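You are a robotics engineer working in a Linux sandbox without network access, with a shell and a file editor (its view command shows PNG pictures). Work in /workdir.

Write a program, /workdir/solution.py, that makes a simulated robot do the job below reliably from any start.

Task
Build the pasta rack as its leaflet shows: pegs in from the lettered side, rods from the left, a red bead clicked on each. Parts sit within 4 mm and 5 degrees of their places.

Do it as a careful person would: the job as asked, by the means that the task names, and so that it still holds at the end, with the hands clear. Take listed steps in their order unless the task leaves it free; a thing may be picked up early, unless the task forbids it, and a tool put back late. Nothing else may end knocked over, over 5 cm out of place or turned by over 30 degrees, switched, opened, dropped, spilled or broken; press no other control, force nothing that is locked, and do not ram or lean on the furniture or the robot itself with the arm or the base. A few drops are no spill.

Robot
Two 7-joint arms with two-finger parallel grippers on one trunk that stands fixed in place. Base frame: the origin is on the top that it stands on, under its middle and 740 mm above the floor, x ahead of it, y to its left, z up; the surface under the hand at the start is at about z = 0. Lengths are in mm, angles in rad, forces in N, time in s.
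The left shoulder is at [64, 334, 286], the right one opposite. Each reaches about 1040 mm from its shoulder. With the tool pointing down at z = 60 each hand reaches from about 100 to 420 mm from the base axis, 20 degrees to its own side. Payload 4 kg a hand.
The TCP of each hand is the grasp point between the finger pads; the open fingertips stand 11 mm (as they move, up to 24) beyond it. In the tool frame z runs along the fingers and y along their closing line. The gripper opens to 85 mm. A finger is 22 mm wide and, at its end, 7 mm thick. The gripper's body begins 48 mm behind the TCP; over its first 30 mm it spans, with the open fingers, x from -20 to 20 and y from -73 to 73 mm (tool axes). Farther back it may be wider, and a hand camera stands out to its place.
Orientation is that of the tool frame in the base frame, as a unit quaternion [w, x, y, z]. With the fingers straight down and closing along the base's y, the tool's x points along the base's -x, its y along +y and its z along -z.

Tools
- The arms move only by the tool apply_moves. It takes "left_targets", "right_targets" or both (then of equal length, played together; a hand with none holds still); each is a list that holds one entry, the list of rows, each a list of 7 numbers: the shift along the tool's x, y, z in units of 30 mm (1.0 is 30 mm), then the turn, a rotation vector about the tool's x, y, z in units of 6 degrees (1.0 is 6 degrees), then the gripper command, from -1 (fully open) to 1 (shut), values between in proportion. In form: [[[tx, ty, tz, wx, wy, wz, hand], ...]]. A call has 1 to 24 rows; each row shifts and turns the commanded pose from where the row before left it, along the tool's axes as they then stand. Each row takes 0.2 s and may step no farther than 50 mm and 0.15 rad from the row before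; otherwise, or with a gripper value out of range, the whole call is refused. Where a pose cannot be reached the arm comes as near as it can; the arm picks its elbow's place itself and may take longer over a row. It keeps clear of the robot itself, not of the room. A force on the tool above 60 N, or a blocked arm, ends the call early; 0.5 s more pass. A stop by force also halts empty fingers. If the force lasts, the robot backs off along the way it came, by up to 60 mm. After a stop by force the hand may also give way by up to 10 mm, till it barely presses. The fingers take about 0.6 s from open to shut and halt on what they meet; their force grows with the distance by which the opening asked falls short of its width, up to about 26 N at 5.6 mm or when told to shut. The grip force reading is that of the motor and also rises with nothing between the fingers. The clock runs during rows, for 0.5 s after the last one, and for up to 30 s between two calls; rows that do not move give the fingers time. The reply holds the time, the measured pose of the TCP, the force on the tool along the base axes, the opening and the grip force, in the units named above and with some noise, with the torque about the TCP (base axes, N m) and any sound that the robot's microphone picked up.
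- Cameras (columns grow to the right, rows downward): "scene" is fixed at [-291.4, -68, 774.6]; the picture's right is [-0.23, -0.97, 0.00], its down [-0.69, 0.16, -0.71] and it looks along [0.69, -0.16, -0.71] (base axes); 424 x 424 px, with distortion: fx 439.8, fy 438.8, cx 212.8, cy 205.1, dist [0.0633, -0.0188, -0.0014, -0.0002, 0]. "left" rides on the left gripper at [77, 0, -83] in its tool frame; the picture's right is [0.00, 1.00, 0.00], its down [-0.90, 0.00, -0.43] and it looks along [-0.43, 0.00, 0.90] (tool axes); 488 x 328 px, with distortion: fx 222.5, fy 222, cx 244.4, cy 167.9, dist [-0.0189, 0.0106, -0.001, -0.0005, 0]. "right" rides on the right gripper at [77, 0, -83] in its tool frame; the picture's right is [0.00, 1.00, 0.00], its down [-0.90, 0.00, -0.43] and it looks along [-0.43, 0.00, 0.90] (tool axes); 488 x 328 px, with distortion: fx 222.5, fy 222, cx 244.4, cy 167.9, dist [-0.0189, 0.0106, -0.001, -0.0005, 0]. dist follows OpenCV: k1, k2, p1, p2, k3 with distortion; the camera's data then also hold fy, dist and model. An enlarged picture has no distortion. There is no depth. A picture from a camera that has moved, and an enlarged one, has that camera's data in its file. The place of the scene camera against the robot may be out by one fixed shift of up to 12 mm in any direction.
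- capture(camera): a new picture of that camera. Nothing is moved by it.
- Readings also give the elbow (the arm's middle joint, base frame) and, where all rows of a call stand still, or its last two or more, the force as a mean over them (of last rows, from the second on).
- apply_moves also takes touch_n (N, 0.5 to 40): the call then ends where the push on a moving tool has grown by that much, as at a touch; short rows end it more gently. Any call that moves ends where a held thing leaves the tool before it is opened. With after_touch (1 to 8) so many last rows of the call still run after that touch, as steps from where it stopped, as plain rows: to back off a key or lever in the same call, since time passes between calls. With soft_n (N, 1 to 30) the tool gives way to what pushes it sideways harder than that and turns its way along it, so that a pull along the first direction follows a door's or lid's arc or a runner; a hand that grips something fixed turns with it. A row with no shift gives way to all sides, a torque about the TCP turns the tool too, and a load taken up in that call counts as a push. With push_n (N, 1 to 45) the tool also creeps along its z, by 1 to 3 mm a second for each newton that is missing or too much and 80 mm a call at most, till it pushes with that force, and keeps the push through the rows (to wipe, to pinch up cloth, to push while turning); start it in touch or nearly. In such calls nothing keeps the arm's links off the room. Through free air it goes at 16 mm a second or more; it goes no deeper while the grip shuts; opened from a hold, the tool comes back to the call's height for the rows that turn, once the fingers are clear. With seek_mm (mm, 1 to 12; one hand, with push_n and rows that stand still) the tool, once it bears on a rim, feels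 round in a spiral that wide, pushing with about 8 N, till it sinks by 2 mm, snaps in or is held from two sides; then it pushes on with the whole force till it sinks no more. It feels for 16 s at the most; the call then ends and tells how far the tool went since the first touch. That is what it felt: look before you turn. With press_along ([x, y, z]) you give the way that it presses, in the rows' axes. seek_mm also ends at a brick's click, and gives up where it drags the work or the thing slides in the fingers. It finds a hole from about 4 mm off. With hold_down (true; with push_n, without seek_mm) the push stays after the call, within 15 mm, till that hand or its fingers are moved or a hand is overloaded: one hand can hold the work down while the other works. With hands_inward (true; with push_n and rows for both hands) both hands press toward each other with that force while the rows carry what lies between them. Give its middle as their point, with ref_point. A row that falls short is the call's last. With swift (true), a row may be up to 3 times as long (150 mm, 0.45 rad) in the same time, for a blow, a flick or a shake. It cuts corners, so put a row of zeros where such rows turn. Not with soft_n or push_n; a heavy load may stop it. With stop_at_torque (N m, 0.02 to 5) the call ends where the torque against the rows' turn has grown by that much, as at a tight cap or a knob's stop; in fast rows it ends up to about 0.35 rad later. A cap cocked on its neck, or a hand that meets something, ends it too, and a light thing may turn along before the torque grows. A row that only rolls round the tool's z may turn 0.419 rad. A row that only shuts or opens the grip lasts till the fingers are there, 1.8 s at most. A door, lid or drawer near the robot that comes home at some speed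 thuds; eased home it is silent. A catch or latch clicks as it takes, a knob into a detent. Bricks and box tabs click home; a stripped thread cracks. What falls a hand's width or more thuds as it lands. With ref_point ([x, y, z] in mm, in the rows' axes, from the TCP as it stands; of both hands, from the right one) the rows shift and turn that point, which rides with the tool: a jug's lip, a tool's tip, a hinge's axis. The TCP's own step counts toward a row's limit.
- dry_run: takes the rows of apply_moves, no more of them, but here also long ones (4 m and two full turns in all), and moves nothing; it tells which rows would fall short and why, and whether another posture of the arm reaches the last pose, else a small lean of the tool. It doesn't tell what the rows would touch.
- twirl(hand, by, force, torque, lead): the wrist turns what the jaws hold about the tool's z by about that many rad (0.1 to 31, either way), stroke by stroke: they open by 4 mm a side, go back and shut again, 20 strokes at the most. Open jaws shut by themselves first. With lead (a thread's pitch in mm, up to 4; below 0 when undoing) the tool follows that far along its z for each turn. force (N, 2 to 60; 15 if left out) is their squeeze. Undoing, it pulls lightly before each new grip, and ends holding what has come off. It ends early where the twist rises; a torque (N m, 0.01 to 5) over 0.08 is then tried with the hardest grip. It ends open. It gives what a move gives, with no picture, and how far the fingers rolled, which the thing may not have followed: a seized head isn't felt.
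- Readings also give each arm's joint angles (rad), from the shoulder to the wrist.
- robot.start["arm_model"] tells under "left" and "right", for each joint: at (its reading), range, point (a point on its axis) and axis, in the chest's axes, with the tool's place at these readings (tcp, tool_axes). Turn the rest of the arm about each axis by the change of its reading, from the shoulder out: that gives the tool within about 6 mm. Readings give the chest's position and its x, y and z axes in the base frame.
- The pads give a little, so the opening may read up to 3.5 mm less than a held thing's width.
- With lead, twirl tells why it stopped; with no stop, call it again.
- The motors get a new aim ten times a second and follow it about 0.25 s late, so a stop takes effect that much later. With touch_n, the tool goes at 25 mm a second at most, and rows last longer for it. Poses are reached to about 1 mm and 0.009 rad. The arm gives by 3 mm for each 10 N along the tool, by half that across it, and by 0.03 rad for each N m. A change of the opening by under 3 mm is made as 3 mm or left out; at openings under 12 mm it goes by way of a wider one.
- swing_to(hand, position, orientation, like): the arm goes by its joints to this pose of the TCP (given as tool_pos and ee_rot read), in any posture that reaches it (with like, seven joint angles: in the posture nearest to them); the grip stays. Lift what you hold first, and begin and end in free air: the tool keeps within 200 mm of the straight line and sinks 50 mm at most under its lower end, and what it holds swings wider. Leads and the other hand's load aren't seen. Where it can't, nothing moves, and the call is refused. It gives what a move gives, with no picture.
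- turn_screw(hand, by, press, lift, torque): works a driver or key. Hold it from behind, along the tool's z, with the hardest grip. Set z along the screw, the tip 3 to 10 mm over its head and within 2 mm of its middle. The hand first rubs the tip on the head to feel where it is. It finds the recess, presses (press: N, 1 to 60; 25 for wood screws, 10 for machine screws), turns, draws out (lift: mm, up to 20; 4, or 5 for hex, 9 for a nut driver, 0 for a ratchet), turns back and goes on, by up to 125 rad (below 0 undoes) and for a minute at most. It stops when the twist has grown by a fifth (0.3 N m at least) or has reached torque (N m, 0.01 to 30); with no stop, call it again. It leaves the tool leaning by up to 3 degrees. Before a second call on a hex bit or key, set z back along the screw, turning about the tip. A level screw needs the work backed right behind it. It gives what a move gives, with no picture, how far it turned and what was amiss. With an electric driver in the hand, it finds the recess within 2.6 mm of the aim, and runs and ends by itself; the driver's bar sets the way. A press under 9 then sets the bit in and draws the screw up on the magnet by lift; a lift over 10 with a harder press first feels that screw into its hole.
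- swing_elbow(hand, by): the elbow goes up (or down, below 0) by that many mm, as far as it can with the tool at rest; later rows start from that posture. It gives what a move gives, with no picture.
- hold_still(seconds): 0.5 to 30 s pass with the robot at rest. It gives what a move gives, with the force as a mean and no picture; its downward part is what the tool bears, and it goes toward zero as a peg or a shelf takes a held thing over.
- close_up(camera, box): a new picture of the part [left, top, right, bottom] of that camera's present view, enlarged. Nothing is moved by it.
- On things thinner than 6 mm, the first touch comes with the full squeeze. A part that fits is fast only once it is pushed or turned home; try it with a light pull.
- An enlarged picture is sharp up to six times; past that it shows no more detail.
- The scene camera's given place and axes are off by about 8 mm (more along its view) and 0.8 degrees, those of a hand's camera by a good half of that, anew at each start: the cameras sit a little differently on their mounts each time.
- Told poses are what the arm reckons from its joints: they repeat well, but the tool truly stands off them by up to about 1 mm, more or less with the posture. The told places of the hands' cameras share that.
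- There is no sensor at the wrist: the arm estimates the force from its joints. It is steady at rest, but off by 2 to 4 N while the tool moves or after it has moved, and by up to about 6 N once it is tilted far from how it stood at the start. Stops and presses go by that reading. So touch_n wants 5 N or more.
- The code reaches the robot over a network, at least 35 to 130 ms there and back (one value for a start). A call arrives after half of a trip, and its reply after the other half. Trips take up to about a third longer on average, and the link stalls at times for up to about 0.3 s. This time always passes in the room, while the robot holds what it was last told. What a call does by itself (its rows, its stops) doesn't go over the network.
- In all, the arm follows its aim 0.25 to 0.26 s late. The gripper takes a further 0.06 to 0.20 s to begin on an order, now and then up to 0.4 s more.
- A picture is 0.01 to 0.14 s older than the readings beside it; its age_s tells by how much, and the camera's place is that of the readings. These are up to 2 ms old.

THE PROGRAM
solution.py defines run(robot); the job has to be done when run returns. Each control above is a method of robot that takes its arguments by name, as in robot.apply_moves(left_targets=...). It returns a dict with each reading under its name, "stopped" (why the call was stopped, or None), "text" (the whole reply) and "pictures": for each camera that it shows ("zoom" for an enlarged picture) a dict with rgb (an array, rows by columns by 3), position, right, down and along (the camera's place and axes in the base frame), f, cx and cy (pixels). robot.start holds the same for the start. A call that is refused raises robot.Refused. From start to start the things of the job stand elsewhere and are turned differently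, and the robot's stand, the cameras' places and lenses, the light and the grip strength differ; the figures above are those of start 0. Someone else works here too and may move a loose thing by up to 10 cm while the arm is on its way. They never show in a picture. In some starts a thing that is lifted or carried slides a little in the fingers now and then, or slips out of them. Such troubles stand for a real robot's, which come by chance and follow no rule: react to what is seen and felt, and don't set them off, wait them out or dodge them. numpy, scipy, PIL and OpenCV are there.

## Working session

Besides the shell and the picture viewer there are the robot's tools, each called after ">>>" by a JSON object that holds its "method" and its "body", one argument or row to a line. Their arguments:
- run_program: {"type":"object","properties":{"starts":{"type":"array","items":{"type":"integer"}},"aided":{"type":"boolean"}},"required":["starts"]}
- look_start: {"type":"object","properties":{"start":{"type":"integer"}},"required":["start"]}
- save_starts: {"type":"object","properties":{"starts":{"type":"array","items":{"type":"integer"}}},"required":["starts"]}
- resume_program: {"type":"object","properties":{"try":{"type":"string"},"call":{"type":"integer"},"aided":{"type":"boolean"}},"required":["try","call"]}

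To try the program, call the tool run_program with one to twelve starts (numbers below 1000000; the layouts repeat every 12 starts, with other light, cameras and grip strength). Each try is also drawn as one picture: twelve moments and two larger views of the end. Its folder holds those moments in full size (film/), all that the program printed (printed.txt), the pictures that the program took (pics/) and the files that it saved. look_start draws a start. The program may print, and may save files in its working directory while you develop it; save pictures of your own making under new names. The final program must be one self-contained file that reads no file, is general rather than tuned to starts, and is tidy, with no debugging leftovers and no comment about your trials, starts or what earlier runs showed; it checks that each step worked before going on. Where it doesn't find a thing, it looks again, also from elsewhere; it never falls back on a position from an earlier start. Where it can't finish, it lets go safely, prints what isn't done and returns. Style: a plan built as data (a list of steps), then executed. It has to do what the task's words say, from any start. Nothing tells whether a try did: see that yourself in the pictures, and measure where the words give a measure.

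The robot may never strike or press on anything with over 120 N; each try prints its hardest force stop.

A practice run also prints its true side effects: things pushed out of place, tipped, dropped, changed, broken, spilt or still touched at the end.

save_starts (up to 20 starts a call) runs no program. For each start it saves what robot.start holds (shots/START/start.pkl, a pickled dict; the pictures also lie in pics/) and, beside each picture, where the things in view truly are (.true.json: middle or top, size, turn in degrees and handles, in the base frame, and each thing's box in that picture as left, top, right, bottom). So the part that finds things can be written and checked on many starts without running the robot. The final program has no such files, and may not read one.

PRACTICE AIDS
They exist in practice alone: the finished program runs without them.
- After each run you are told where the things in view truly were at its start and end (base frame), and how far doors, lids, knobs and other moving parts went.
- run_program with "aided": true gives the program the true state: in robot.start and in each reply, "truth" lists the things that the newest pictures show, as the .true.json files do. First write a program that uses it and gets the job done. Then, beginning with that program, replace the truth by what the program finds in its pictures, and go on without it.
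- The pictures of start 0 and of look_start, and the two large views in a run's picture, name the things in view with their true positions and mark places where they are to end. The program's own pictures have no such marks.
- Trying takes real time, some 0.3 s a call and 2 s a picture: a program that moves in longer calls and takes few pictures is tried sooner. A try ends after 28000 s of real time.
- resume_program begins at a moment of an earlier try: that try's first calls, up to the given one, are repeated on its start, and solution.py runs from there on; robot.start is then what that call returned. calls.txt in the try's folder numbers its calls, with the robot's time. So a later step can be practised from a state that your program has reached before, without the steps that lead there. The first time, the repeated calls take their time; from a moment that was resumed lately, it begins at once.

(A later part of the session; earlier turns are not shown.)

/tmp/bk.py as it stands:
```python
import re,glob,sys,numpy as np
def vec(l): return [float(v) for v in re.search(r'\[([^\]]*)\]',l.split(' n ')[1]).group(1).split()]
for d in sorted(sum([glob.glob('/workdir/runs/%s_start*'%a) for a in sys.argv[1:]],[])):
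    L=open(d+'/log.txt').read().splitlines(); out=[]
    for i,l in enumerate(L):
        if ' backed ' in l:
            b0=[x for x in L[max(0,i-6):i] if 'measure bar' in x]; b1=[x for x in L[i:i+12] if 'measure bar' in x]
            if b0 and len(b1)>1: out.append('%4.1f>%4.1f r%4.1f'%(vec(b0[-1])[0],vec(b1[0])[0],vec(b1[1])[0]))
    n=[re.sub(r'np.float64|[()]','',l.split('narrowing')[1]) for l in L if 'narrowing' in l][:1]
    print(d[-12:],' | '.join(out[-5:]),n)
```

>>> {"method": "run_program", "body": {
  "starts": [124,125,126,127,128,129,130,131,132,133,134,135]
}}

```text
start 124: the program ran to its end; ended at 1749 s after 1186 calls; force stops 0; side effects: none; picture: runs/059_start124/film.png
truly, at the start (base frame, mm): rack foot middle [282.0, 183.0, 27.0], turned 16.0 degrees; rack post middle [528.0, -208.0, 9.0], turned 101.0 degrees; cross bar middle [390.0, -105.0, 22.0], turned 1.0 degrees; locking peg middle [306.0, -298.0, 8.0], turned -86.0 degrees; rack post middle [443.0, -210.0, 9.0], turned 89.0 degrees; cross bar middle [310.0, -152.0, 22.0], turned -5.0 degrees; locking peg middle [260.0, -360.0, 8.0], turned -83.0 degrees; drying rod middle [169.0, 493.0, 19.0], turned 9.0 degrees; drying rod middle [214.0, 500.0, 19.0], turned 9.0 degrees; drying rod middle [260.0, 507.0, 19.0], turned 9.0 degrees; drying rod middle [305.0, 514.0, 19.0], turned 9.0 degrees; drying rod middle [351.0, 521.0, 19.0], turned 9.0 degrees; end bead middle [172.0, 1.0, 11.0], turned 11.0 degrees; end bead middle [237.0, -43.0, 11.0], turned -21.0 degrees; end bead middle [125.0, -43.0, 11.0], turned -134.0 degrees; end bead middle [171.0, -147.0, 11.0], turned -18.0 degrees
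truly, at the end (base frame, mm): rack foot middle [371.0, 159.0, 27.0], turned -78.0 degrees; rack post middle [396.0, 47.0, 135.0], turned 103.0 degrees; cross bar middle [347.0, 268.0, 254.0], turned -78.0 degrees; locking peg middle [382.0, 44.0, 39.0], turned -79.0 degrees; rack post middle [346.0, 270.0, 135.0], turned 102.0 degrees; cross bar middle [396.0, 47.0, 254.0], turned -77.0 degrees; locking peg middle [333.0, 269.0, 39.0], turned -78.0 degrees; drying rod middle [370.0, 163.0, 262.0], turned -167.0 degrees; drying rod middle [327.0, 150.0, 262.0], turned -168.0 degrees; drying rod middle [457.0, 177.0, 262.0], turned 13.0 degrees; drying rod middle [284.0, 141.0, 262.0], turned -168.0 degrees; drying rod middle [414.0, 167.0, 262.0], turned 13.0 degrees; end bead middle [358.0, 10.0, 262.0], turned -167.0 degrees; end bead middle [315.0, 1.0, 262.0], turned 172.0 degrees; end bead middle [402.0, 23.0, 262.0], turned 13.0 degrees; end bead middle [488.0, 37.0, 262.0], turned -168.0 degrees
rod 1: rod 1 does not go into the left cross bar
bead 4: the right arm was stopped on its way: stopped (right hand): the held thing left the tool; the commanded pose is now the measured one
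The rack is built.
t=1749 calls 1186 cpu 305

start 125: the program ran to its end; ended at 1968 s after 1282 calls; force stops 0; side effects: none; picture: runs/059_start125/film.png
truly, at the start (base frame, mm): rack foot middle [284.0, 451.0, 27.0], turned 3.0 degrees; rack post middle [604.0, 25.0, 9.0], turned 52.0 degrees; cross bar middle [331.0, 246.0, 22.0], turned 20.0 degrees; locking peg middle [260.0, -4.0, 8.0], turned -124.0 degrees; rack post middle [398.0, 4.0, 9.0], turned 79.0 degrees; cross bar middle [453.0, -228.0, 22.0], turned 86.0 degrees; locking peg middle [245.0, -162.0, 8.0], turned -111.0 degrees; drying rod middle [199.0, 764.0, 19.0], turned -22.0 degrees; drying rod middle [242.0, 747.0, 19.0], turned -22.0 degrees; drying rod middle [285.0, 730.0, 19.0], turned -22.0 degrees; drying rod middle [328.0, 713.0, 19.0], turned -22.0 degrees; drying rod middle [371.0, 697.0, 19.0], turned -22.0 degrees; end bead middle [249.0, 234.0, 11.0], turned 134.0 degrees; end bead middle [244.0, 116.0, 11.0], turned -106.0 degrees; end bead middle [198.0, 87.0, 11.0], turned -75.0 degrees; end bead middle [148.0, -5.0, 11.0], turned -121.0 degrees
truly, at the end (base frame, mm): rack foot middle [365.0, 332.0, 27.0], turned -80.0 degrees; rack post middle [344.0, 445.0, 135.0], turned 101.0 degrees; cross bar middle [345.0, 444.0, 254.0], turned 101.0 degrees; locking peg middle [332.0, 443.0, 39.0], turned -79.0 degrees; rack post middle [386.0, 220.0, 135.0], turned 100.0 degrees; cross bar middle [385.0, 222.0, 254.0], turned 101.0 degrees; locking peg middle [373.0, 217.0, 39.0], turned -81.0 degrees; drying rod middle [408.0, 343.0, 262.0], turned 10.0 degrees; drying rod middle [450.0, 355.0, 262.0], turned 10.0 degrees; drying rod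 middle [364.0, 336.0, 262.0], turned 10.0 degrees; drying rod middle [321.0, 327.0, 262.0], turned 10.0 degrees; drying rod middle [278.0, 318.0, 262.0], turned 10.0 degrees; end bead middle [434.0, 202.0, 262.0], turned 10.0 degrees; end bead middle [390.0, 195.0, 262.0], turned 11.0 degrees; end bead middle [347.0, 186.0, 262.0], turned -170.0 degrees; end bead middle [304.0, 178.0, 262.0], turned -170.0 degrees
bead 1: the fingers did not get hold of the bead
The rack is built.
t=1968 calls 1279 cpu 389

start 126: the program ran to its end; ended at 1723 s after 1127 calls; force stops 0; side effects: none; picture: runs/059_start126/film.png
truly, at the start (base frame, mm): rack foot middle [206.0, 55.0, 27.0], turned 108.0 degrees; rack post middle [492.0, -290.0, 9.0], turned 91.0 degrees; cross bar middle [583.0, -330.0, 22.0], turned 164.0 degrees; locking peg middle [359.0, -301.0, 8.0], turned -77.0 degrees; rack post middle [445.0, -300.0, 9.0], turned 90.0 degrees; cross bar middle [375.0, -143.0, 22.0], turned -12.0 degrees; locking peg middle [366.0, -399.0, 8.0], turned -113.0 degrees; drying rod middle [152.0, 410.0, 19.0], turned 5.0 degrees; drying rod middle [197.0, 414.0, 19.0], turned 5.0 degrees; drying rod middle [243.0, 418.0, 19.0], turned 5.0 degrees; drying rod middle [289.0, 422.0, 19.0], turned 5.0 degrees; drying rod middle [335.0, 426.0, 19.0], turned 5.0 degrees; end bead middle [255.0, -172.0, 11.0], turned -137.0 degrees; end bead middle [187.0, -147.0, 11.0], turned -73.0 degrees; end bead middle [124.0, -201.0, 11.0], turned 60.0 degrees; end bead middle [228.0, -318.0, 11.0], turned -8.0 degrees
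truly, at the end (base frame, mm): rack foot middle [361.0, 1.0, 27.0], turned -90.0 degrees; rack post middle [361.0, -113.0, 135.0], turned 90.0 degrees; cross bar middle [362.0, 115.0, 254.0], turned -90.0 degrees; locking peg middle [349.0, 116.0, 39.0], turned -97.0 degrees; rack post middle [362.0, 116.0, 135.0], turned 90.0 degrees; cross bar middle [361.0, -112.0, 254.0], turned -89.0 degrees; locking peg middle [349.0, -114.0, 39.0], turned -89.0 degrees; drying rod middle [361.0, 5.0, 262.0], turned -180.0 degrees; drying rod middle [405.0, 3.0, 262.0], turned 0.0 degrees; drying rod middle [449.0, 4.0, 262.0], turned 0.0 degrees; drying rod middle [317.0, 4.0, 262.0], turned -180.0 degrees; drying rod middle [274.0, 4.0, 262.0], turned 180.0 degrees; end bead middle [361.0, -138.0, 262.0], turned 0.0 degrees; end bead middle [405.0, -140.0, 262.0], turned -1.0 degrees; end bead middle [448.0, -139.0, 262.0], turned 0.0 degrees; end bead middle [317.0, -139.0, 262.0], turned 0.0 degrees
foot: the right arm was stopped on its way: stopped (right hand): the held thing left the tool; the commanded pose is now the measured one
left post: the fingers met something on their way to the post
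The rack is built.
t=1723 calls 1125 cpu 342

start 127: the program ran to its end; ended at 1682 s after 1106 calls; force stops 0; side effects: none; picture: runs/059_start127/film.png
truly, at the start (base frame, mm): rack foot middle [258.0, 317.0, 27.0], turned -92.0 degrees; rack post middle [555.0, 18.0, 9.0], turned 79.0 degrees; cross bar middle [251.0, 22.0, 22.0], turned 3.0 degrees; locking peg middle [257.0, -132.0, 8.0], turned -110.0 degrees; rack post middle [359.0, -11.0, 9.0], turned 103.0 degrees; cross bar middle [223.0, -289.0, 22.0], turned 60.0 degrees; locking peg middle [190.0, -196.0, 8.0], turned -92.0 degrees; drying rod middle [172.0, 680.0, 19.0], turned -1.0 degrees; drying rod middle [217.0, 679.0, 19.0], turned -1.0 degrees; drying rod middle [263.0, 678.0, 19.0], turned -1.0 degrees; drying rod middle [309.0, 677.0, 19.0], turned -1.0 degrees; drying rod middle [355.0, 676.0, 19.0], turned -1.0 degrees; end bead middle [121.0, 186.0, 11.0], turned -178.0 degrees; end bead middle [173.0, 103.0, 11.0], turned 11.0 degrees; end bead middle [51.0, 85.0, 11.0], turned -31.0 degrees; end bead middle [146.0, 48.0, 11.0], turned -134.0 degrees
truly, at the end (base frame, mm): rack foot middle [329.0, 300.0, 27.0], turned -90.0 degrees; rack post middle [329.0, 186.0, 135.0], turned 91.0 degrees; cross bar middle [328.0, 414.0, 254.0], turned 90.0 degrees; locking peg middle [316.0, 415.0, 39.0], turned -90.0 degrees; rack post middle [328.0, 415.0, 135.0], turned 90.0 degrees; cross bar middle [329.0, 186.0, 254.0], turned 90.0 degrees; locking peg middle [317.0, 186.0, 39.0], turned -90.0 degrees; drying rod middle [285.0, 302.0, 262.0], turned 1.0 degrees; drying rod middle [329.0, 302.0, 262.0], turned 1.0 degrees; drying rod middle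 [416.0, 302.0, 262.0], turned 0.0 degrees; drying rod middle [372.0, 302.0, 262.0], turned 0.0 degrees; drying rod middle [241.0, 302.0, 262.0], turned 0.0 degrees; end bead middle [416.0, 159.0, 262.0], turned 0.0 degrees; end bead middle [373.0, 159.0, 262.0], turned -180.0 degrees; end bead middle [330.0, 159.0, 262.0], turned -180.0 degrees; end bead middle [286.0, 159.0, 262.0], turned -179.0 degrees
bead 5: the fingers did not get hold of the bead
The rack is built.
t=1682 calls 1099 cpu 348

start 128: the program ran to its end; ended at 1484 s after 1068 calls; force stops 0; side effects: none; picture: runs/059_start128/film.png
truly, at the start (base frame, mm): rack foot middle [244.0, 258.0, 27.0], turned -95.0 degrees; rack post middle [548.0, -122.0, 9.0], turned 64.0 degrees; cross bar middle [422.0, 229.0, 22.0], turned 159.0 degrees; locking peg middle [348.0, -133.0, 8.0], turned -77.0 degrees; rack post middle [426.0, -58.0, 9.0], turned 90.0 degrees; cross bar middle [167.0, -139.0, 22.0], turned 27.0 degrees; locking peg middle [404.0, -233.0, 8.0], turned -61.0 degrees; drying rod middle [178.0, 594.0, 19.0], turned 16.0 degrees; drying rod middle [222.0, 607.0, 19.0], turned 16.0 degrees; drying rod middle [266.0, 619.0, 19.0], turned 16.0 degrees; drying rod middle [310.0, 632.0, 19.0], turned 16.0 degrees; drying rod middle [355.0, 645.0, 19.0], turned 16.0 degrees; end bead middle [257.0, 62.0, 11.0], turned -104.0 degrees; end bead middle [64.0, 108.0, 11.0], turned 113.0 degrees; end bead middle [173.0, 34.0, 11.0], turned -102.0 degrees; end bead middle [260.0, -91.0, 11.0], turned -71.0 degrees
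truly, at the end (base frame, mm): rack foot middle [258.0, 264.0, 27.0], turned -84.0 degrees; rack post middle [246.0, 378.0, 135.0], turned 96.0 degrees; cross bar middle [246.0, 377.0, 254.0], turned 96.0 degrees; locking peg middle [233.0, 377.0, 39.0], turned -90.0 degrees; rack post middle [270.0, 150.0, 135.0], turned 96.0 degrees; cross bar middle [270.0, 150.0, 254.0], turned 96.0 degrees; locking peg middle [258.0, 149.0, 39.0], turned -84.0 degrees; drying rod middle [258.0, 265.0, 262.0], turned 6.0 degrees; drying rod middle [302.0, 271.0, 262.0], turned 6.0 degrees; drying rod middle [345.0, 275.0, 262.0], turned 6.0 degrees; drying rod middle [213.0, 261.0, 262.0], turned 6.0 degrees; drying rod middle [170.0, 258.0, 262.0], turned 6.0 degrees; end bead middle [317.0, 129.0, 262.0], turned 6.0 degrees; end bead middle [360.0, 133.0, 262.0], turned 6.0 degrees; end bead middle [273.0, 123.0, 262.0], turned -174.0 degrees; end bead middle [228.0, 119.0, 262.0], turned -174.0 degrees
bead 1: not in its seat: rod 1
bead 4: bead 4 has shifted in the fingers
The rack is built.
t=1484 calls 1068 cpu 282

start 129: the program ran to its end; ended at 1349 s after 938 calls; force stops 0; side effects: none; picture: runs/059_start129/film.png
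truly, at the start (base frame, mm): rack foot middle [265.0, 173.0, 27.0], turned 14.0 degrees; rack post middle [573.0, -194.0, 9.0], turned 117.0 degrees; cross bar middle [334.0, -158.0, 22.0], turned -8.0 degrees; locking peg middle [314.0, -295.0, 8.0], turned -98.0 degrees; rack post middle [428.0, -71.0, 9.0], turned 79.0 degrees; cross bar middle [111.0, -107.0, 22.0], turned -5.0 degrees; locking peg middle [314.0, -367.0, 8.0], turned -60.0 degrees; drying rod middle [166.0, 546.0, 19.0], turned -18.0 degrees; drying rod middle [209.0, 532.0, 19.0], turned -18.0 degrees; drying rod middle [253.0, 518.0, 19.0], turned -18.0 degrees; drying rod middle [297.0, 504.0, 19.0], turned -18.0 degrees; drying rod middle [341.0, 490.0, 19.0], turned -18.0 degrees; end bead middle [218.0, 16.0, 11.0], turned 28.0 degrees; end bead middle [164.0, -100.0, 11.0], turned -64.0 degrees; end bead middle [301.0, -5.0, 11.0], turned 62.0 degrees; end bead middle [257.0, -152.0, 11.0], turned 57.0 degrees
truly, at the end (base frame, mm): rack foot middle [361.0, 181.0, 27.0], turned -80.0 degrees; rack post middle [382.0, 68.0, 135.0], turned 100.0 degrees; cross bar middle [341.0, 292.0, 254.0], turned -80.0 degrees; locking peg middle [329.0, 292.0, 39.0], turned -79.0 degrees; rack post middle [341.0, 293.0, 135.0], turned 100.0 degrees; cross bar middle [382.0, 68.0, 254.0], turned 100.0 degrees; locking peg middle [369.0, 66.0, 39.0], turned -80.0 degrees; drying rod middle [317.0, 174.0, 262.0], turned 10.0 degrees; drying rod middle [275.0, 166.0, 262.0], turned -170.0 degrees; drying rod middle [447.0, 197.0, 262.0], turned 10.0 degrees; drying rod middle [405.0, 190.0, 262.0], turned 10.0 degrees; drying rod middle [361.0, 182.0, 262.0], turned 11.0 degrees; end bead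 middle [300.0, 26.0, 262.0], turned 10.0 degrees; end bead middle [429.0, 49.0, 262.0], turned 10.0 degrees; end bead middle [387.0, 41.0, 262.0], turned -170.0 degrees; end bead middle [343.0, 34.0, 262.0], turned 10.0 degrees
The rack is built.
t=1349 calls 938 cpu 273

start 130: the program ran to its end; ended at 1539 s after 1029 calls; force stops 0; side effects: none; picture: runs/059_start130/film.png
truly, at the start (base frame, mm): rack foot middle [283.0, 58.0, 27.0], turned -94.0 degrees; rack post middle [521.0, -237.0, 9.0], turned 92.0 degrees; cross bar middle [393.0, -183.0, 22.0], turned 2.0 degrees; locking peg middle [249.0, -380.0, 8.0], turned -95.0 degrees; rack post middle [460.0, -289.0, 9.0], turned 92.0 degrees; cross bar middle [334.0, -255.0, 22.0], turned -6.0 degrees; locking peg middle [324.0, -465.0, 8.0], turned -72.0 degrees; drying rod middle [257.0, 393.0, 19.0], turned 0.0 degrees; drying rod middle [303.0, 392.0, 19.0], turned 0.0 degrees; drying rod middle [349.0, 392.0, 19.0], turned 0.0 degrees; drying rod middle [395.0, 392.0, 19.0], turned 0.0 degrees; drying rod middle [441.0, 392.0, 19.0], turned 0.0 degrees; end bead middle [257.0, -128.0, 11.0], turned -57.0 degrees; end bead middle [88.0, -181.0, 11.0], turned -26.0 degrees; end bead middle [146.0, -208.0, 11.0], turned -114.0 degrees; end bead middle [133.0, -302.0, 11.0], turned 43.0 degrees
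truly, at the end (base frame, mm): rack foot middle [308.0, 58.0, 27.0], turned -92.0 degrees; rack post middle [305.0, -56.0, 135.0], turned -92.0 degrees; cross bar middle [305.0, -56.0, 254.0], turned -92.0 degrees; locking peg middle [290.0, -56.0, 39.0], turned -92.0 degrees; rack post middle [311.0, 173.0, 135.0], turned 88.0 degrees; cross bar middle [311.0, 173.0, 254.0], turned -92.0 degrees; locking peg middle [299.0, 174.0, 39.0], turned -92.0 degrees; drying rod middle [352.0, 59.0, 262.0], turned 178.0 degrees; drying rod middle [309.0, 62.0, 262.0], turned 179.0 degrees; drying rod middle [396.0, 57.0, 262.0], turned -2.0 degrees; drying rod middle [220.0, 65.0, 262.0], turned 178.0 degrees; drying rod middle [265.0, 64.0, 262.0], turned 179.0 degrees; end bead middle [216.0, -78.0, 262.0], turned -2.0 degrees; end bead middle [305.0, -81.0, 262.0], turned -1.0 degrees; end bead middle [261.0, -79.0, 262.0], turned -1.0 degrees; end bead middle [392.0, -86.0, 262.0], turned 179.0 degrees
bead 4: not in its seat: rod 4
rod 4: rod 4 jams in the left cross bar
The rack is built.
t=1539 calls 1026 cpu 312

start 131: the program ran to its end; ended at 1967 s after 1264 calls; force stops 0; side effects: none; picture: runs/059_start131/film.png
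truly, at the start (base frame, mm): rack foot middle [299.0, 212.0, 27.0], turned -29.0 degrees; rack post middle [291.0, -256.0, 9.0], turned 29.0 degrees; cross bar middle [184.0, -64.0, 22.0], turned -47.0 degrees; locking peg middle [35.0, -154.0, 8.0], turned -135.0 degrees; rack post middle [168.0, -165.0, 9.0], turned 48.0 degrees; cross bar middle [98.0, -20.0, 22.0], turned -39.0 degrees; locking peg middle [18.0, -205.0, 8.0], turned -156.0 degrees; drying rod middle [477.0, 547.0, 19.0], turned -60.0 degrees; drying rod middle [500.0, 507.0, 19.0], turned -60.0 degrees; drying rod middle [523.0, 467.0, 19.0], turned -60.0 degrees; drying rod middle [546.0, 427.0, 19.0], turned -60.0 degrees; drying rod middle [568.0, 387.0, 19.0], turned -60.0 degrees; end bead middle [133.0, 135.0, 11.0], turned -154.0 degrees; end bead middle [43.0, 118.0, 11.0], turned 158.0 degrees; end bead middle [30.0, 173.0, 11.0], turned -134.0 degrees; end bead middle [96.0, 72.0, 11.0], turned 175.0 degrees
truly, at the end (base frame, mm): rack foot middle [329.0, 242.0, 27.0], turned -80.0 degrees; rack post middle [349.0, 129.0, 135.0], turned 100.0 degrees; cross bar middle [309.0, 354.0, 254.0], turned -80.0 degrees; locking peg middle [337.0, 126.0, 39.0], turned -80.0 degrees; rack post middle [308.0, 354.0, 135.0], turned 100.0 degrees; cross bar middle [349.0, 129.0, 254.0], turned -80.0 degrees; locking peg middle [296.0, 353.0, 39.0], turned -79.0 degrees; drying rod middle [285.0, 236.0, 262.0], turned 10.0 degrees; drying rod middle [242.0, 229.0, 262.0], turned 10.0 degrees; drying rod middle [371.0, 251.0, 262.0], turned 10.0 degrees; drying rod middle [328.0, 244.0, 262.0], turned 10.0 degrees; drying rod middle [415.0, 259.0, 262.0], turned 10.0 degrees
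foot: the foot is not where it was
The rack is built.
t=1967 calls 1263 cpu 465

start 132: the program ran to its end; ended at 2852 s after 1795 calls; force stops 0; side effects: none; picture: runs/059_start132/film.png
truly, at the start (base frame, mm): rack foot middle [345.0, -319.0, 27.0], turned -145.0 degrees; rack post middle [796.0, -339.0, 9.0], turned 130.0 degrees; cross bar middle [607.0, -434.0, 22.0], turned 23.0 degrees; locking peg middle [681.0, -564.0, 8.0], turned -40.0 degrees; rack post middle [765.0, -438.0, 9.0], turned 148.0 degrees; cross bar middle [889.0, -305.0, 22.0], turned -126.0 degrees; locking peg middle [768.0, -606.0, 8.0], turned -24.0 degrees; drying rod middle [123.0, -183.0, 19.0], turned 53.0 degrees; drying rod middle [151.0, -146.0, 19.0], turned 53.0 degrees; drying rod middle [179.0, -110.0, 19.0], turned 53.0 degrees; drying rod middle [207.0, -73.0, 19.0], turned 53.0 degrees; drying rod middle [234.0, -37.0, 19.0], turned 53.0 degrees; end bead middle [445.0, -444.0, 11.0], turned 88.0 degrees; end bead middle [500.0, -481.0, 11.0], turned -86.0 degrees; end bead middle [541.0, -509.0, 11.0], turned -122.0 degrees; end bead middle [390.0, -616.0, 11.0], turned 0.0 degrees
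truly, at the end (base frame, mm): rack foot middle [351.0, -295.0, 27.0], turned 62.0 degrees; rack post middle [405.0, -194.0, 135.0], turned -118.0 degrees; cross bar middle [297.0, -395.0, 254.0], turned -119.0 degrees; locking peg middle [307.0, -402.0, 39.0], turned 62.0 degrees; rack post middle [296.0, -396.0, 135.0], turned -119.0 degrees; cross bar middle [405.0, -194.0, 254.0], turned -119.0 degrees; locking peg middle [416.0, -200.0, 39.0], turned 60.0 degrees; drying rod middle [350.0, -297.0, 262.0], turned 152.0 degrees; drying rod middle [426.0, -341.0, 262.0], turned 151.0 degrees; drying rod middle [273.0, -254.0, 262.0], turned 151.0 degrees; drying rod middle [312.0, -275.0, 262.0], turned 151.0 degrees; drying rod middle [388.0, -320.0, 262.0], turned 152.0 degrees; end bead middle [341.0, -128.0, 262.0], turned 151.0 degrees; leaflet middle [597.0, -37.0, 133.0], turned -47.0 degrees
rod 1: no clear route for the left arm
bead 2: no bead can be brought to its seat
bead 3: the left arm was stopped on its way: stopped (left hand): the held thing left the tool; the commanded pose is now the measured one
bead 5: a part slipped out of the fingers
bead 5: the foot is not to be found
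The rack is built.
t=2852 calls 1789 cpu 877

start 133: the program ran to its end; ended at 1403 s after 963 calls; force stops 0; side effects: none; picture: runs/059_start133/film.png
truly, at the start (base frame, mm): rack foot middle [321.0, 212.0, 27.0], turned 2.0 degrees; rack post middle [595.0, -193.0, 9.0], turned 117.0 degrees; cross bar middle [394.0, -129.0, 22.0], turned -3.0 degrees; locking peg middle [237.0, -266.0, 8.0], turned -107.0 degrees; rack post middle [465.0, -157.0, 9.0], turned 84.0 degrees; cross bar middle [191.0, -44.0, 22.0], turned 96.0 degrees; locking peg middle [380.0, -276.0, 8.0], turned -114.0 degrees; drying rod middle [199.0, 485.0, 19.0], turned -9.0 degrees; drying rod middle [245.0, 478.0, 19.0], turned -9.0 degrees; drying rod middle [290.0, 471.0, 19.0], turned -9.0 degrees; drying rod middle [335.0, 463.0, 19.0], turned -9.0 degrees; drying rod middle [381.0, 456.0, 19.0], turned -9.0 degrees; end bead middle [154.0, 76.0, 11.0], turned -164.0 degrees; end bead middle [134.0, -102.0, 11.0], turned 157.0 degrees; end bead middle [267.0, -115.0, 11.0], turned -62.0 degrees; end bead middle [141.0, -166.0, 11.0], turned -160.0 degrees
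truly, at the end (base frame, mm): rack foot middle [405.0, 93.0, 27.0], turned -100.0 degrees; rack post middle [384.0, -20.0, 135.0], turned -100.0 degrees; cross bar middle [384.0, -20.0, 254.0], turned 80.0 degrees; locking peg middle [371.0, -19.0, 39.0], turned -100.0 degrees; rack post middle [425.0, 205.0, 135.0], turned 80.0 degrees; cross bar middle [425.0, 204.0, 254.0], turned 80.0 degrees; locking peg middle [413.0, 208.0, 39.0], turned -101.0 degrees; drying rod middle [448.0, 89.0, 262.0], turned -10.0 degrees; drying rod middle [405.0, 94.0, 262.0], turned -10.0 degrees; drying rod middle [491.0, 78.0, 262.0], turned -10.0 degrees; drying rod middle [318.0, 109.0, 262.0], turned -10.0 degrees; drying rod middle [361.0, 102.0, 262.0], turned -10.0 degrees; end bead middle [336.0, -39.0, 262.0], turned -10.0 degrees; end bead middle [424.0, -52.0, 262.0], turned 170.0 degrees; end bead middle [380.0, -46.0, 262.0], turned -10.0 degrees; end bead middle [293.0, -31.0, 262.0], turned 170.0 degrees
left post: something unknown lies in the hand's way
The rack is built.
t=1403 calls 963 cpu 295

start 134: the program ran to its end; ended at 1503 s after 1045 calls; force stops 0; side effects: none; picture: runs/059_start134/film.png
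truly, at the start (base frame, mm): rack foot middle [175.0, 62.0, 27.0], turned 102.0 degrees; rack post middle [523.0, -202.0, 9.0], turned 106.0 degrees; cross bar middle [388.0, -260.0, 22.0], turned -3.0 degrees; locking peg middle [186.0, -421.0, 8.0], turned -123.0 degrees; rack post middle [445.0, -300.0, 9.0], turned 90.0 degrees; cross bar middle [310.0, -248.0, 22.0], turned -170.0 degrees; locking peg middle [285.0, -442.0, 8.0], turned -89.0 degrees; drying rod middle [186.0, 454.0, 19.0], turned -21.0 degrees; drying rod middle [229.0, 437.0, 19.0], turned -21.0 degrees; drying rod middle [272.0, 420.0, 19.0], turned -21.0 degrees; drying rod middle [314.0, 404.0, 19.0], turned -21.0 degrees; drying rod middle [357.0, 387.0, 19.0], turned -21.0 degrees; end bead middle [228.0, -138.0, 11.0], turned -109.0 degrees; end bead middle [132.0, -155.0, 11.0], turned -39.0 degrees; end bead middle [212.0, -266.0, 11.0], turned 127.0 degrees; end bead middle [219.0, -349.0, 11.0], turned 60.0 degrees
truly, at the end (base frame, mm): rack foot middle [390.0, 28.0, 27.0], turned -90.0 degrees; rack post middle [391.0, 142.0, 135.0], turned 90.0 degrees; cross bar middle [390.0, -86.0, 254.0], turned 90.0 degrees; cross bar middle [391.0, 141.0, 254.0], turned 89.0 degrees; locking peg middle [378.0, 144.0, 39.0], turned -90.0 degrees; drying rod middle [435.0, 29.0, 262.0], turned 0.0 degrees; drying rod middle [390.0, 29.0, 262.0], turned 0.0 degrees; drying rod middle [478.0, 28.0, 262.0], turned 0.0 degrees; drying rod middle [346.0, 29.0, 262.0], turned 180.0 degrees; drying rod middle [303.0, 30.0, 262.0], turned 180.0 degrees; end bead middle [302.0, -113.0, 262.0], turned 180.0 degrees; end bead middle [346.0, -114.0, 262.0], turned 180.0 degrees
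left post: the foot is not where it was
left post: the foot has left its place
The rack is built.
t=1503 calls 1044 cpu 270

start 135: the program ran to its end; ended at 1415 s after 959 calls; force stops 0; side effects: none; picture: runs/059_start135/film.png
truly, at the start (base frame, mm): rack foot middle [286.0, 207.0, 27.0], turned 19.0 degrees; rack post middle [543.0, -147.0, 9.0], turned 108.0 degrees; cross bar middle [385.0, -182.0, 22.0], turned 4.0 degrees; locking peg middle [308.0, -264.0, 8.0], turned -77.0 degrees; rack post middle [450.0, -240.0, 9.0], turned 88.0 degrees; cross bar middle [323.0, -126.0, 22.0], turned 0.0 degrees; locking peg middle [270.0, -336.0, 8.0], turned -123.0 degrees; drying rod middle [229.0, 479.0, 19.0], turned 2.0 degrees; drying rod middle [275.0, 481.0, 19.0], turned 2.0 degrees; drying rod middle [321.0, 483.0, 19.0], turned 2.0 degrees; drying rod middle [367.0, 485.0, 19.0], turned 2.0 degrees; drying rod middle [413.0, 487.0, 19.0], turned 2.0 degrees; end bead middle [222.0, -37.0, 11.0], turned -134.0 degrees; end bead middle [197.0, -118.0, 11.0], turned -104.0 degrees; end bead middle [276.0, -103.0, 11.0], turned -155.0 degrees; end bead middle [107.0, -162.0, 11.0], turned 143.0 degrees
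truly, at the end (base frame, mm): rack foot middle [331.0, 151.0, 27.0], turned -90.0 degrees; rack post middle [331.0, 265.0, 135.0], turned 90.0 degrees; cross bar middle [331.0, 264.0, 254.0], turned -91.0 degrees; rack post middle [331.0, 36.0, 135.0], turned 90.0 degrees; cross bar middle [331.0, 37.0, 254.0], turned -90.0 degrees; locking peg middle [318.0, 266.0, 39.0], turned -90.0 degrees; drying rod middle [331.0, 152.0, 262.0], turned 0.0 degrees; drying rod middle [374.0, 152.0, 262.0], turned 0.0 degrees; drying rod middle [419.0, 151.0, 262.0], turned 0.0 degrees; drying rod middle [242.0, 154.0, 262.0], turned 0.0 degrees; drying rod middle [287.0, 152.0, 262.0], turned 0.0 degrees; end bead middle [374.0, 9.0, 262.0], turned 0.0 degrees; end bead middle [330.0, 9.0, 262.0], turned 0.0 degrees; end bead middle [287.0, 9.0, 262.0], turned -180.0 degrees; end bead middle [419.0, 8.0, 262.0], turned -180.0 degrees; end bead middle [242.0, 11.0, 262.0], turned -180.0 degrees
The rack is built.
t=1415 calls 958 cpu 281
```

```bash
cd /workdir && cat > dev/chk.py <<'EOF'
"""chk.py: lines 'start fx fy yaw; kind x y; ...' on stdin -> offsets in the foot's frame"""
import sys,numpy as np
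NOM={'post':[(s*115,0) for s in(-1,1)],'bar':[(s*115,0) for s in(-1,1)],'peg':[(s*115,-12.5) for s in(-1,1)],'rod':[(-2.5,y) for y in range(-88,89,44)],'bead':[(140.5,y) for y in range(-88,89,44)]}
for l in sys.stdin:
    if not l.strip(): continue
    h,*ps=l.split(';'); n,fx,fy,yaw=h.split(); P=[]
    for p in ps:
        k,*v=p.split(); v=list(map(float,v)); P+=[(k,np.array(v[i:i+2])-(float(fx),float(fy))) for i in range(0,len(v),2)]
    def offs(a):
        a=np.radians(a); R=np.array([[np.cos(a),np.sin(a)],[-np.sin(a),np.cos(a)]])
        return [(k,min((R@p-q for q in NOM[k]),key=np.linalg.norm)) for k,p in P]
    a=min(float(yaw)+np.linspace(-.5,.5,11),key=lambda a:sum((o**2).sum() for k,o in offs(a) if k in('post','peg')))
    O=offs(a); print(n,' | '.join('%s %s'%(k,' '.join('%.1f'%np.linalg.norm(o) for kk,o in O if kk==k)) for k in NOM),'  MAX %.1f'%max(np.linalg.norm(o) for k,o in O))
EOF
python dev/chk.py <<'EOF'
124 371 159 -78; post 396 47 346 270; bar 347 268 396 47; peg 382 44 333 269; rod 370 163 327 150 457 177 284 141 414 167; bead 358 10 315 1 402 23 488 37
125 365 332 -80; post 344 445 386 220; bar 345 444 385 222; peg 332 443 373 217; rod 408 343 450 355 364 336 321 327 278 318; bead 434 202 390 195 347 186 304 178
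126 361 1 -90; post 361 -113 362 116; bar 362 115 361 -112; peg 349 116 349 -114; rod 361 5 405 3 449 4 317 4 274 4; bead 361 -138 405 -140 448 -139 317 -139
127 329 300 -90; post 329 186 328 415; bar 328 414 329 186; peg 316 415 317 186; rod 285 302 329 302 416 302 372 302 241 302; bead 416 159 373 159 330 159 286 159
128 258 264 -84; post 246 378 270 150; bar 246 377 270 150; peg 233 377 258 149; rod 258 265 302 271 345 275 213 261 170 258; bead 317 129 360 133 273 123 228 119
129 361 181 -80; post 382 68 341 293; bar 341 292 382 68; peg 329 292 369 66; rod 317 174 275 166 447 197 405 190 361 182; bead 300 26 429 49 387 41 343 34
130 308 58 -92; post 305 -56 311 173; bar 305 -56 311 173; peg 290 -56 299 174; rod 352 59 309 62 396 57 220 65 265 64; bead 216 -78 305 -81 261 -79 392 -86
131 329 242 -80; post 349 129 308 354; bar 309 354 349 129; peg 337 126 296 353; rod 285 236 242 229 371 251 328 244 415 259
132 351 -295 62; post 405 -194 296 -396; bar 297 -395 405 -194; peg 307 -402 416 -200; rod 350 -297 426 -341 273 -254 312 -275 388 -320; bead 341 -128
133 405 93 -100; post 384 -20 425 205; bar 384 -20 425 204; peg 371 -19 413 208; rod 448 89 405 94 491 78 318 109 361 102; bead 336 -39 424 -52 380 -46 293 -31
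134 390 28 -90; post 391 142; bar 390 -86 391 141; peg 378 144; rod 435 29 390 29 478 28 346 29 303 30; bead 302 -113 346 -114
135 331 151 -90; post 331 265 331 36; bar 331 264 331 37; peg 318 266; rod 331 152 374 152 419 151 242 154 287 152; bead 374 9 330 9 287 9 419 8 242 11
EOF
python - <<'EOF'
import cv2,numpy as np
ims=[]
for s in range(124,136):
    im=cv2.imread('/workdir/runs/059_start%d/film/'%s+sorted(__import__('os').listdir('/workdir/runs/059_start%d/film'%s))[-1])
    im=cv2.resize(im[:330,20:404],(400,344),interpolation=cv2.INTER_CUBIC); cv2.putText(im,str(s),(4,20),0,.7,(0,255,255),2); ims.append(im)
cv2.imwrite('/tmp/m.png',np.vstack([np.hstack(ims[k:k+4]) for k in (0,4,8)]))
EOF
```

```text
124 post 0.4 1.4 | bar 3.4 0.4 | peg 1.5 1.2 | rod 1.6 2.1 3.4 1.6 3.9 | bead 2.3 1.9 1.5 3.8   MAX 3.9
125 post 0.3 1.1 | bar 1.3 3.2 | peg 0.2 0.6 | rod 0.6 4.8 1.6 0.6 0.6 | bead 0.4 1.2 0.2 0.2   MAX 4.8
126 post 1.0 0.8 | bar 1.3 2.0 | peg 0.3 0.7 | rod 1.5 0.4 0.7 0.4 1.1 | bead 1.5 0.5 1.0 0.5   MAX 2.0
127 post 1.1 0.6 | bar 1.2 1.1 | peg 0.1 1.0 | rod 0.3 0.5 1.3 1.2 0.2 | bead 1.7 0.8 0.7 0.6   MAX 1.7
128 post 0.4 0.4 | bar 1.4 0.4 | peg 0.4 0.7 | rod 1.5 0.5 0.9 1.3 0.9 | bead 0.3 0.8 1.3 1.3   MAX 1.5
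129 post 0.7 1.2 | bar 2.2 0.7 | peg 0.7 0.4 | rod 1.7 2.2 2.1 1.7 1.5 | bead 1.4 1.5 2.1 1.0   MAX 2.2
130 post 1.2 0.8 | bar 1.2 0.8 | peg 1.8 0.7 | rod 0.1 1.8 0.6 1.6 2.2 | bead 1.6 2.2 2.6 1.0   MAX 2.6
131 post 0.6 1.2 | bar 1.3 0.6 | peg 0.7 0.2 | rod 0.6 0.3 1.6 0.7 1.2 | bead    MAX 1.6
132 post 0.7 0.3 | bar 1.4 0.7 | peg 0.3 0.7 | rod 0.3 2.3 1.5 1.6 1.9 | bead 1.7   MAX 2.3
133 post 0.3 1.3 | bar 0.3 2.2 | peg 1.5 0.6 | rod 1.7 1.5 1.9 2.5 1.8 | bead 1.8 1.6 0.9 1.7   MAX 2.5
134 post 1.0 | bar 1.3 2.0 | peg 1.0 | rod 1.5 1.5 1.9 1.8 1.5 | bead 1.5 2.1   MAX 2.1
135 post 1.0 0.2 | bar 2.0 1.0 | peg 0.3 | rod 1.5 1.9 2.7 1.2 1.4 | bead 2.0 1.9 1.4 2.7 1.4   MAX 2.7
```

View /tmp/m.png

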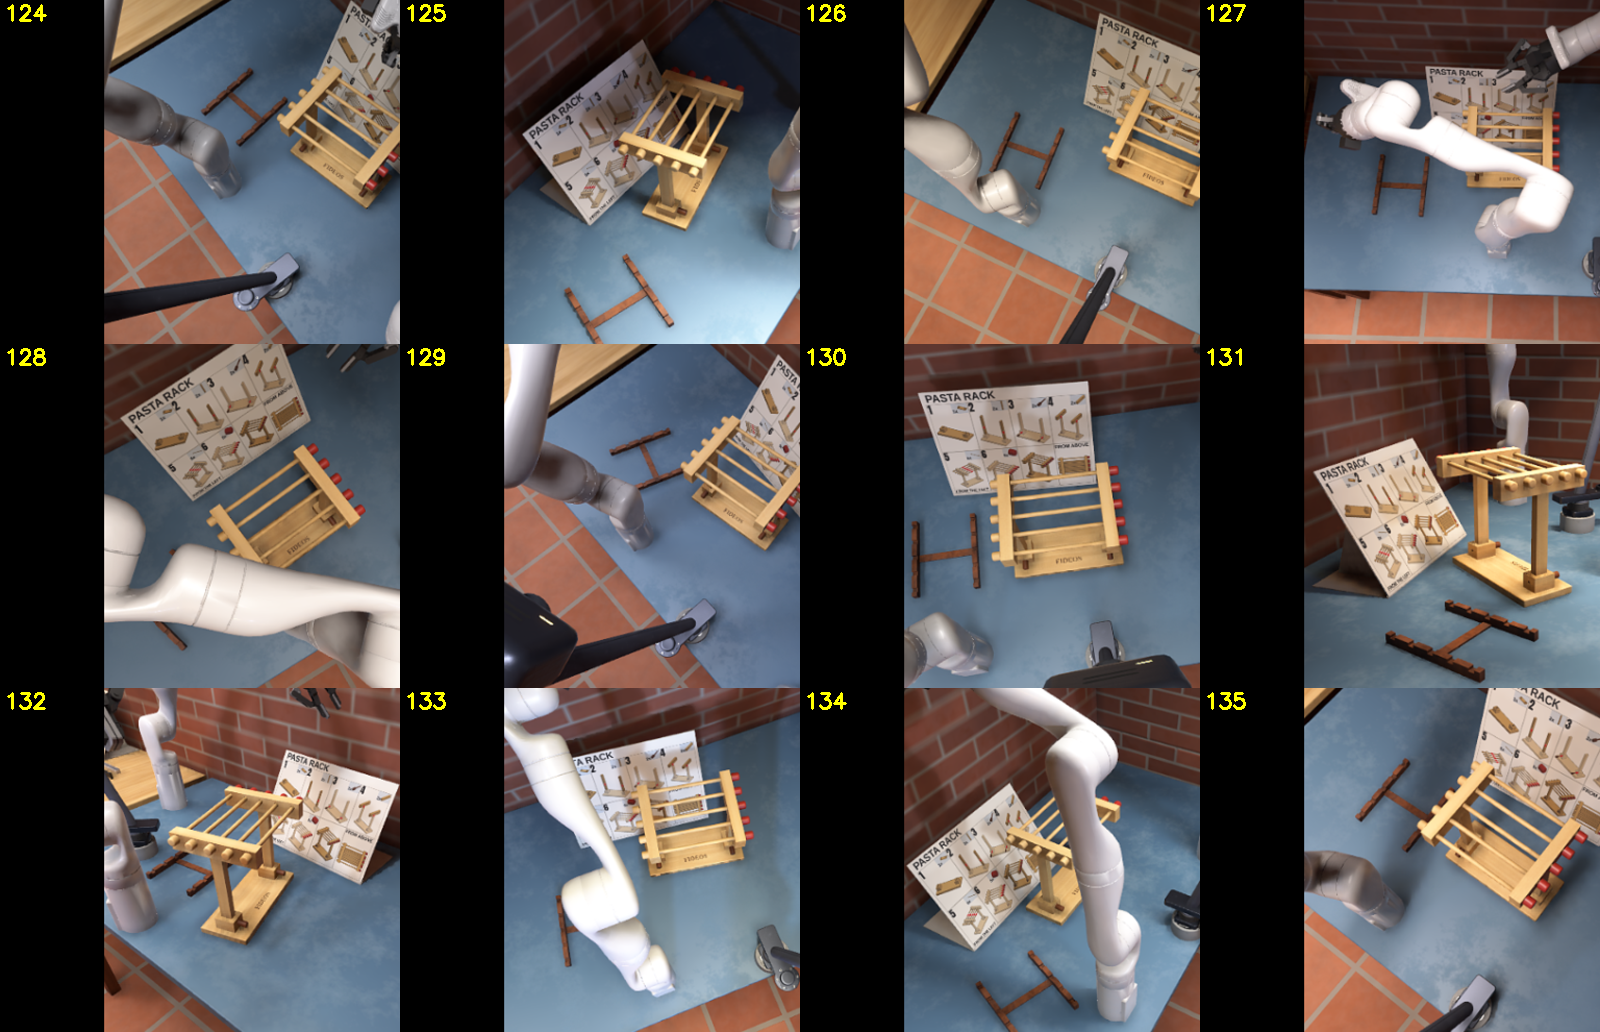

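```bash
cd /workdir; wc -l src/*.py; python /tmp/bk.py 059 2>&1 | cut -c1-200 | head -70
```

```text
    96 src/a_geometry.py
   126 src/b_shapes.py
    89 src/b_shapes2.py
   245 src/c_fit.py
   306 src/d_arms.py
   348 src/e_rig.py
   472 src/f_plan.py
   220 src/g_chart.py
   243 src/h_work.py
   256 src/i_survey.py
   452 src/j_fit.py
   359 src/k_build.py
  3212 total
059_start124 -1.6> 1.4 r 0.4 | -2.1> 1.9 r 1.7 | -1.2> 1.7 r10.6 | -0.6> 1.6 r 1.2 |  1.2> 1.4 r 0.8 []
059_start125 -0.9> 1.2 r 1.0 | -0.5> 0.8 r-1.4 |  0.2> 2.2 r 0.6 |  0.4> 2.0 r-0.4 |  1.5> 2.5 r-1.1 []
059_start126 -0.8> 1.6 r-0.6 | -0.5> 2.6 r 1.7 |  2.2> 2.7 r-0.4 |  5.1> 4.0 r 0.2 | -0.9> 0.8 r-2.3 []
059_start127  0.4> 2.5 r 1.3 | -1.3> 2.0 r 2.1 | -0.6> 1.6 r 2.4 |  1.2> 2.4 r 0.6 |  1.4> 0.9 r-1.2 []
059_start128 -0.2> 1.5 r 1.3 | -1.2> 1.5 r 1.0 |  1.3> 2.0 r 0.1 |  0.9> 1.4 r-0.9 |  2.2> 2.7 r 1.4 []
059_start129 -2.1> 1.4 r 0.8 | -0.6> 1.7 r 1.5 |  1.3> 1.6 r 1.6 | -1.1> 1.6 r 1.4 |  0.9> 0.9 r 1.0 []
059_start130 -1.1> 1.2 r 0.6 | -0.5> 3.0 r 2.9 | -0.0> 2.8 r-1.0 | -1.5> 0.6 r 0.9 | -0.6> 1.2 r 0.9 []
059_start131  3.1> 3.8 r 1.2 |  3.5> 4.6 r 1.9 |  3.8> 3.8 r 1.4 |  3.5> 4.0 r 1.4 |  3.1> 3.4 r 0.9 []
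059_start132 -1.3> 0.9 r 1.5 | -0.0> 0.9 r 0.7 |  0.5> 2.0 r 0.2 |  1.3> 1.7 r 0.1 |  0.7> 1.3 r 0.6 []
059_start133  0.2> 2.4 r 1.6 | -0.8> 0.6 r 0.6 |  0.1> 2.2 r 1.9 |  2.4> 2.8 r 0.1 |  2.4> 2.8 r 0.5 []
059_start134 -1.5> 0.5 r 0.6 | -1.1> 1.9 r 2.1 | -1.3> 1.8 r 1.8 |  1.0> 1.5 r 0.9 |  0.3> 1.1 r-0.1 []
059_start135 -0.7> 1.2 r 0.9 | -2.2> 1.0 r-0.8 |  1.5> 2.2 r-1.7 |  0.8> 0.9 r-0.6 | -1.0> 1.1 r-1.6 []
```

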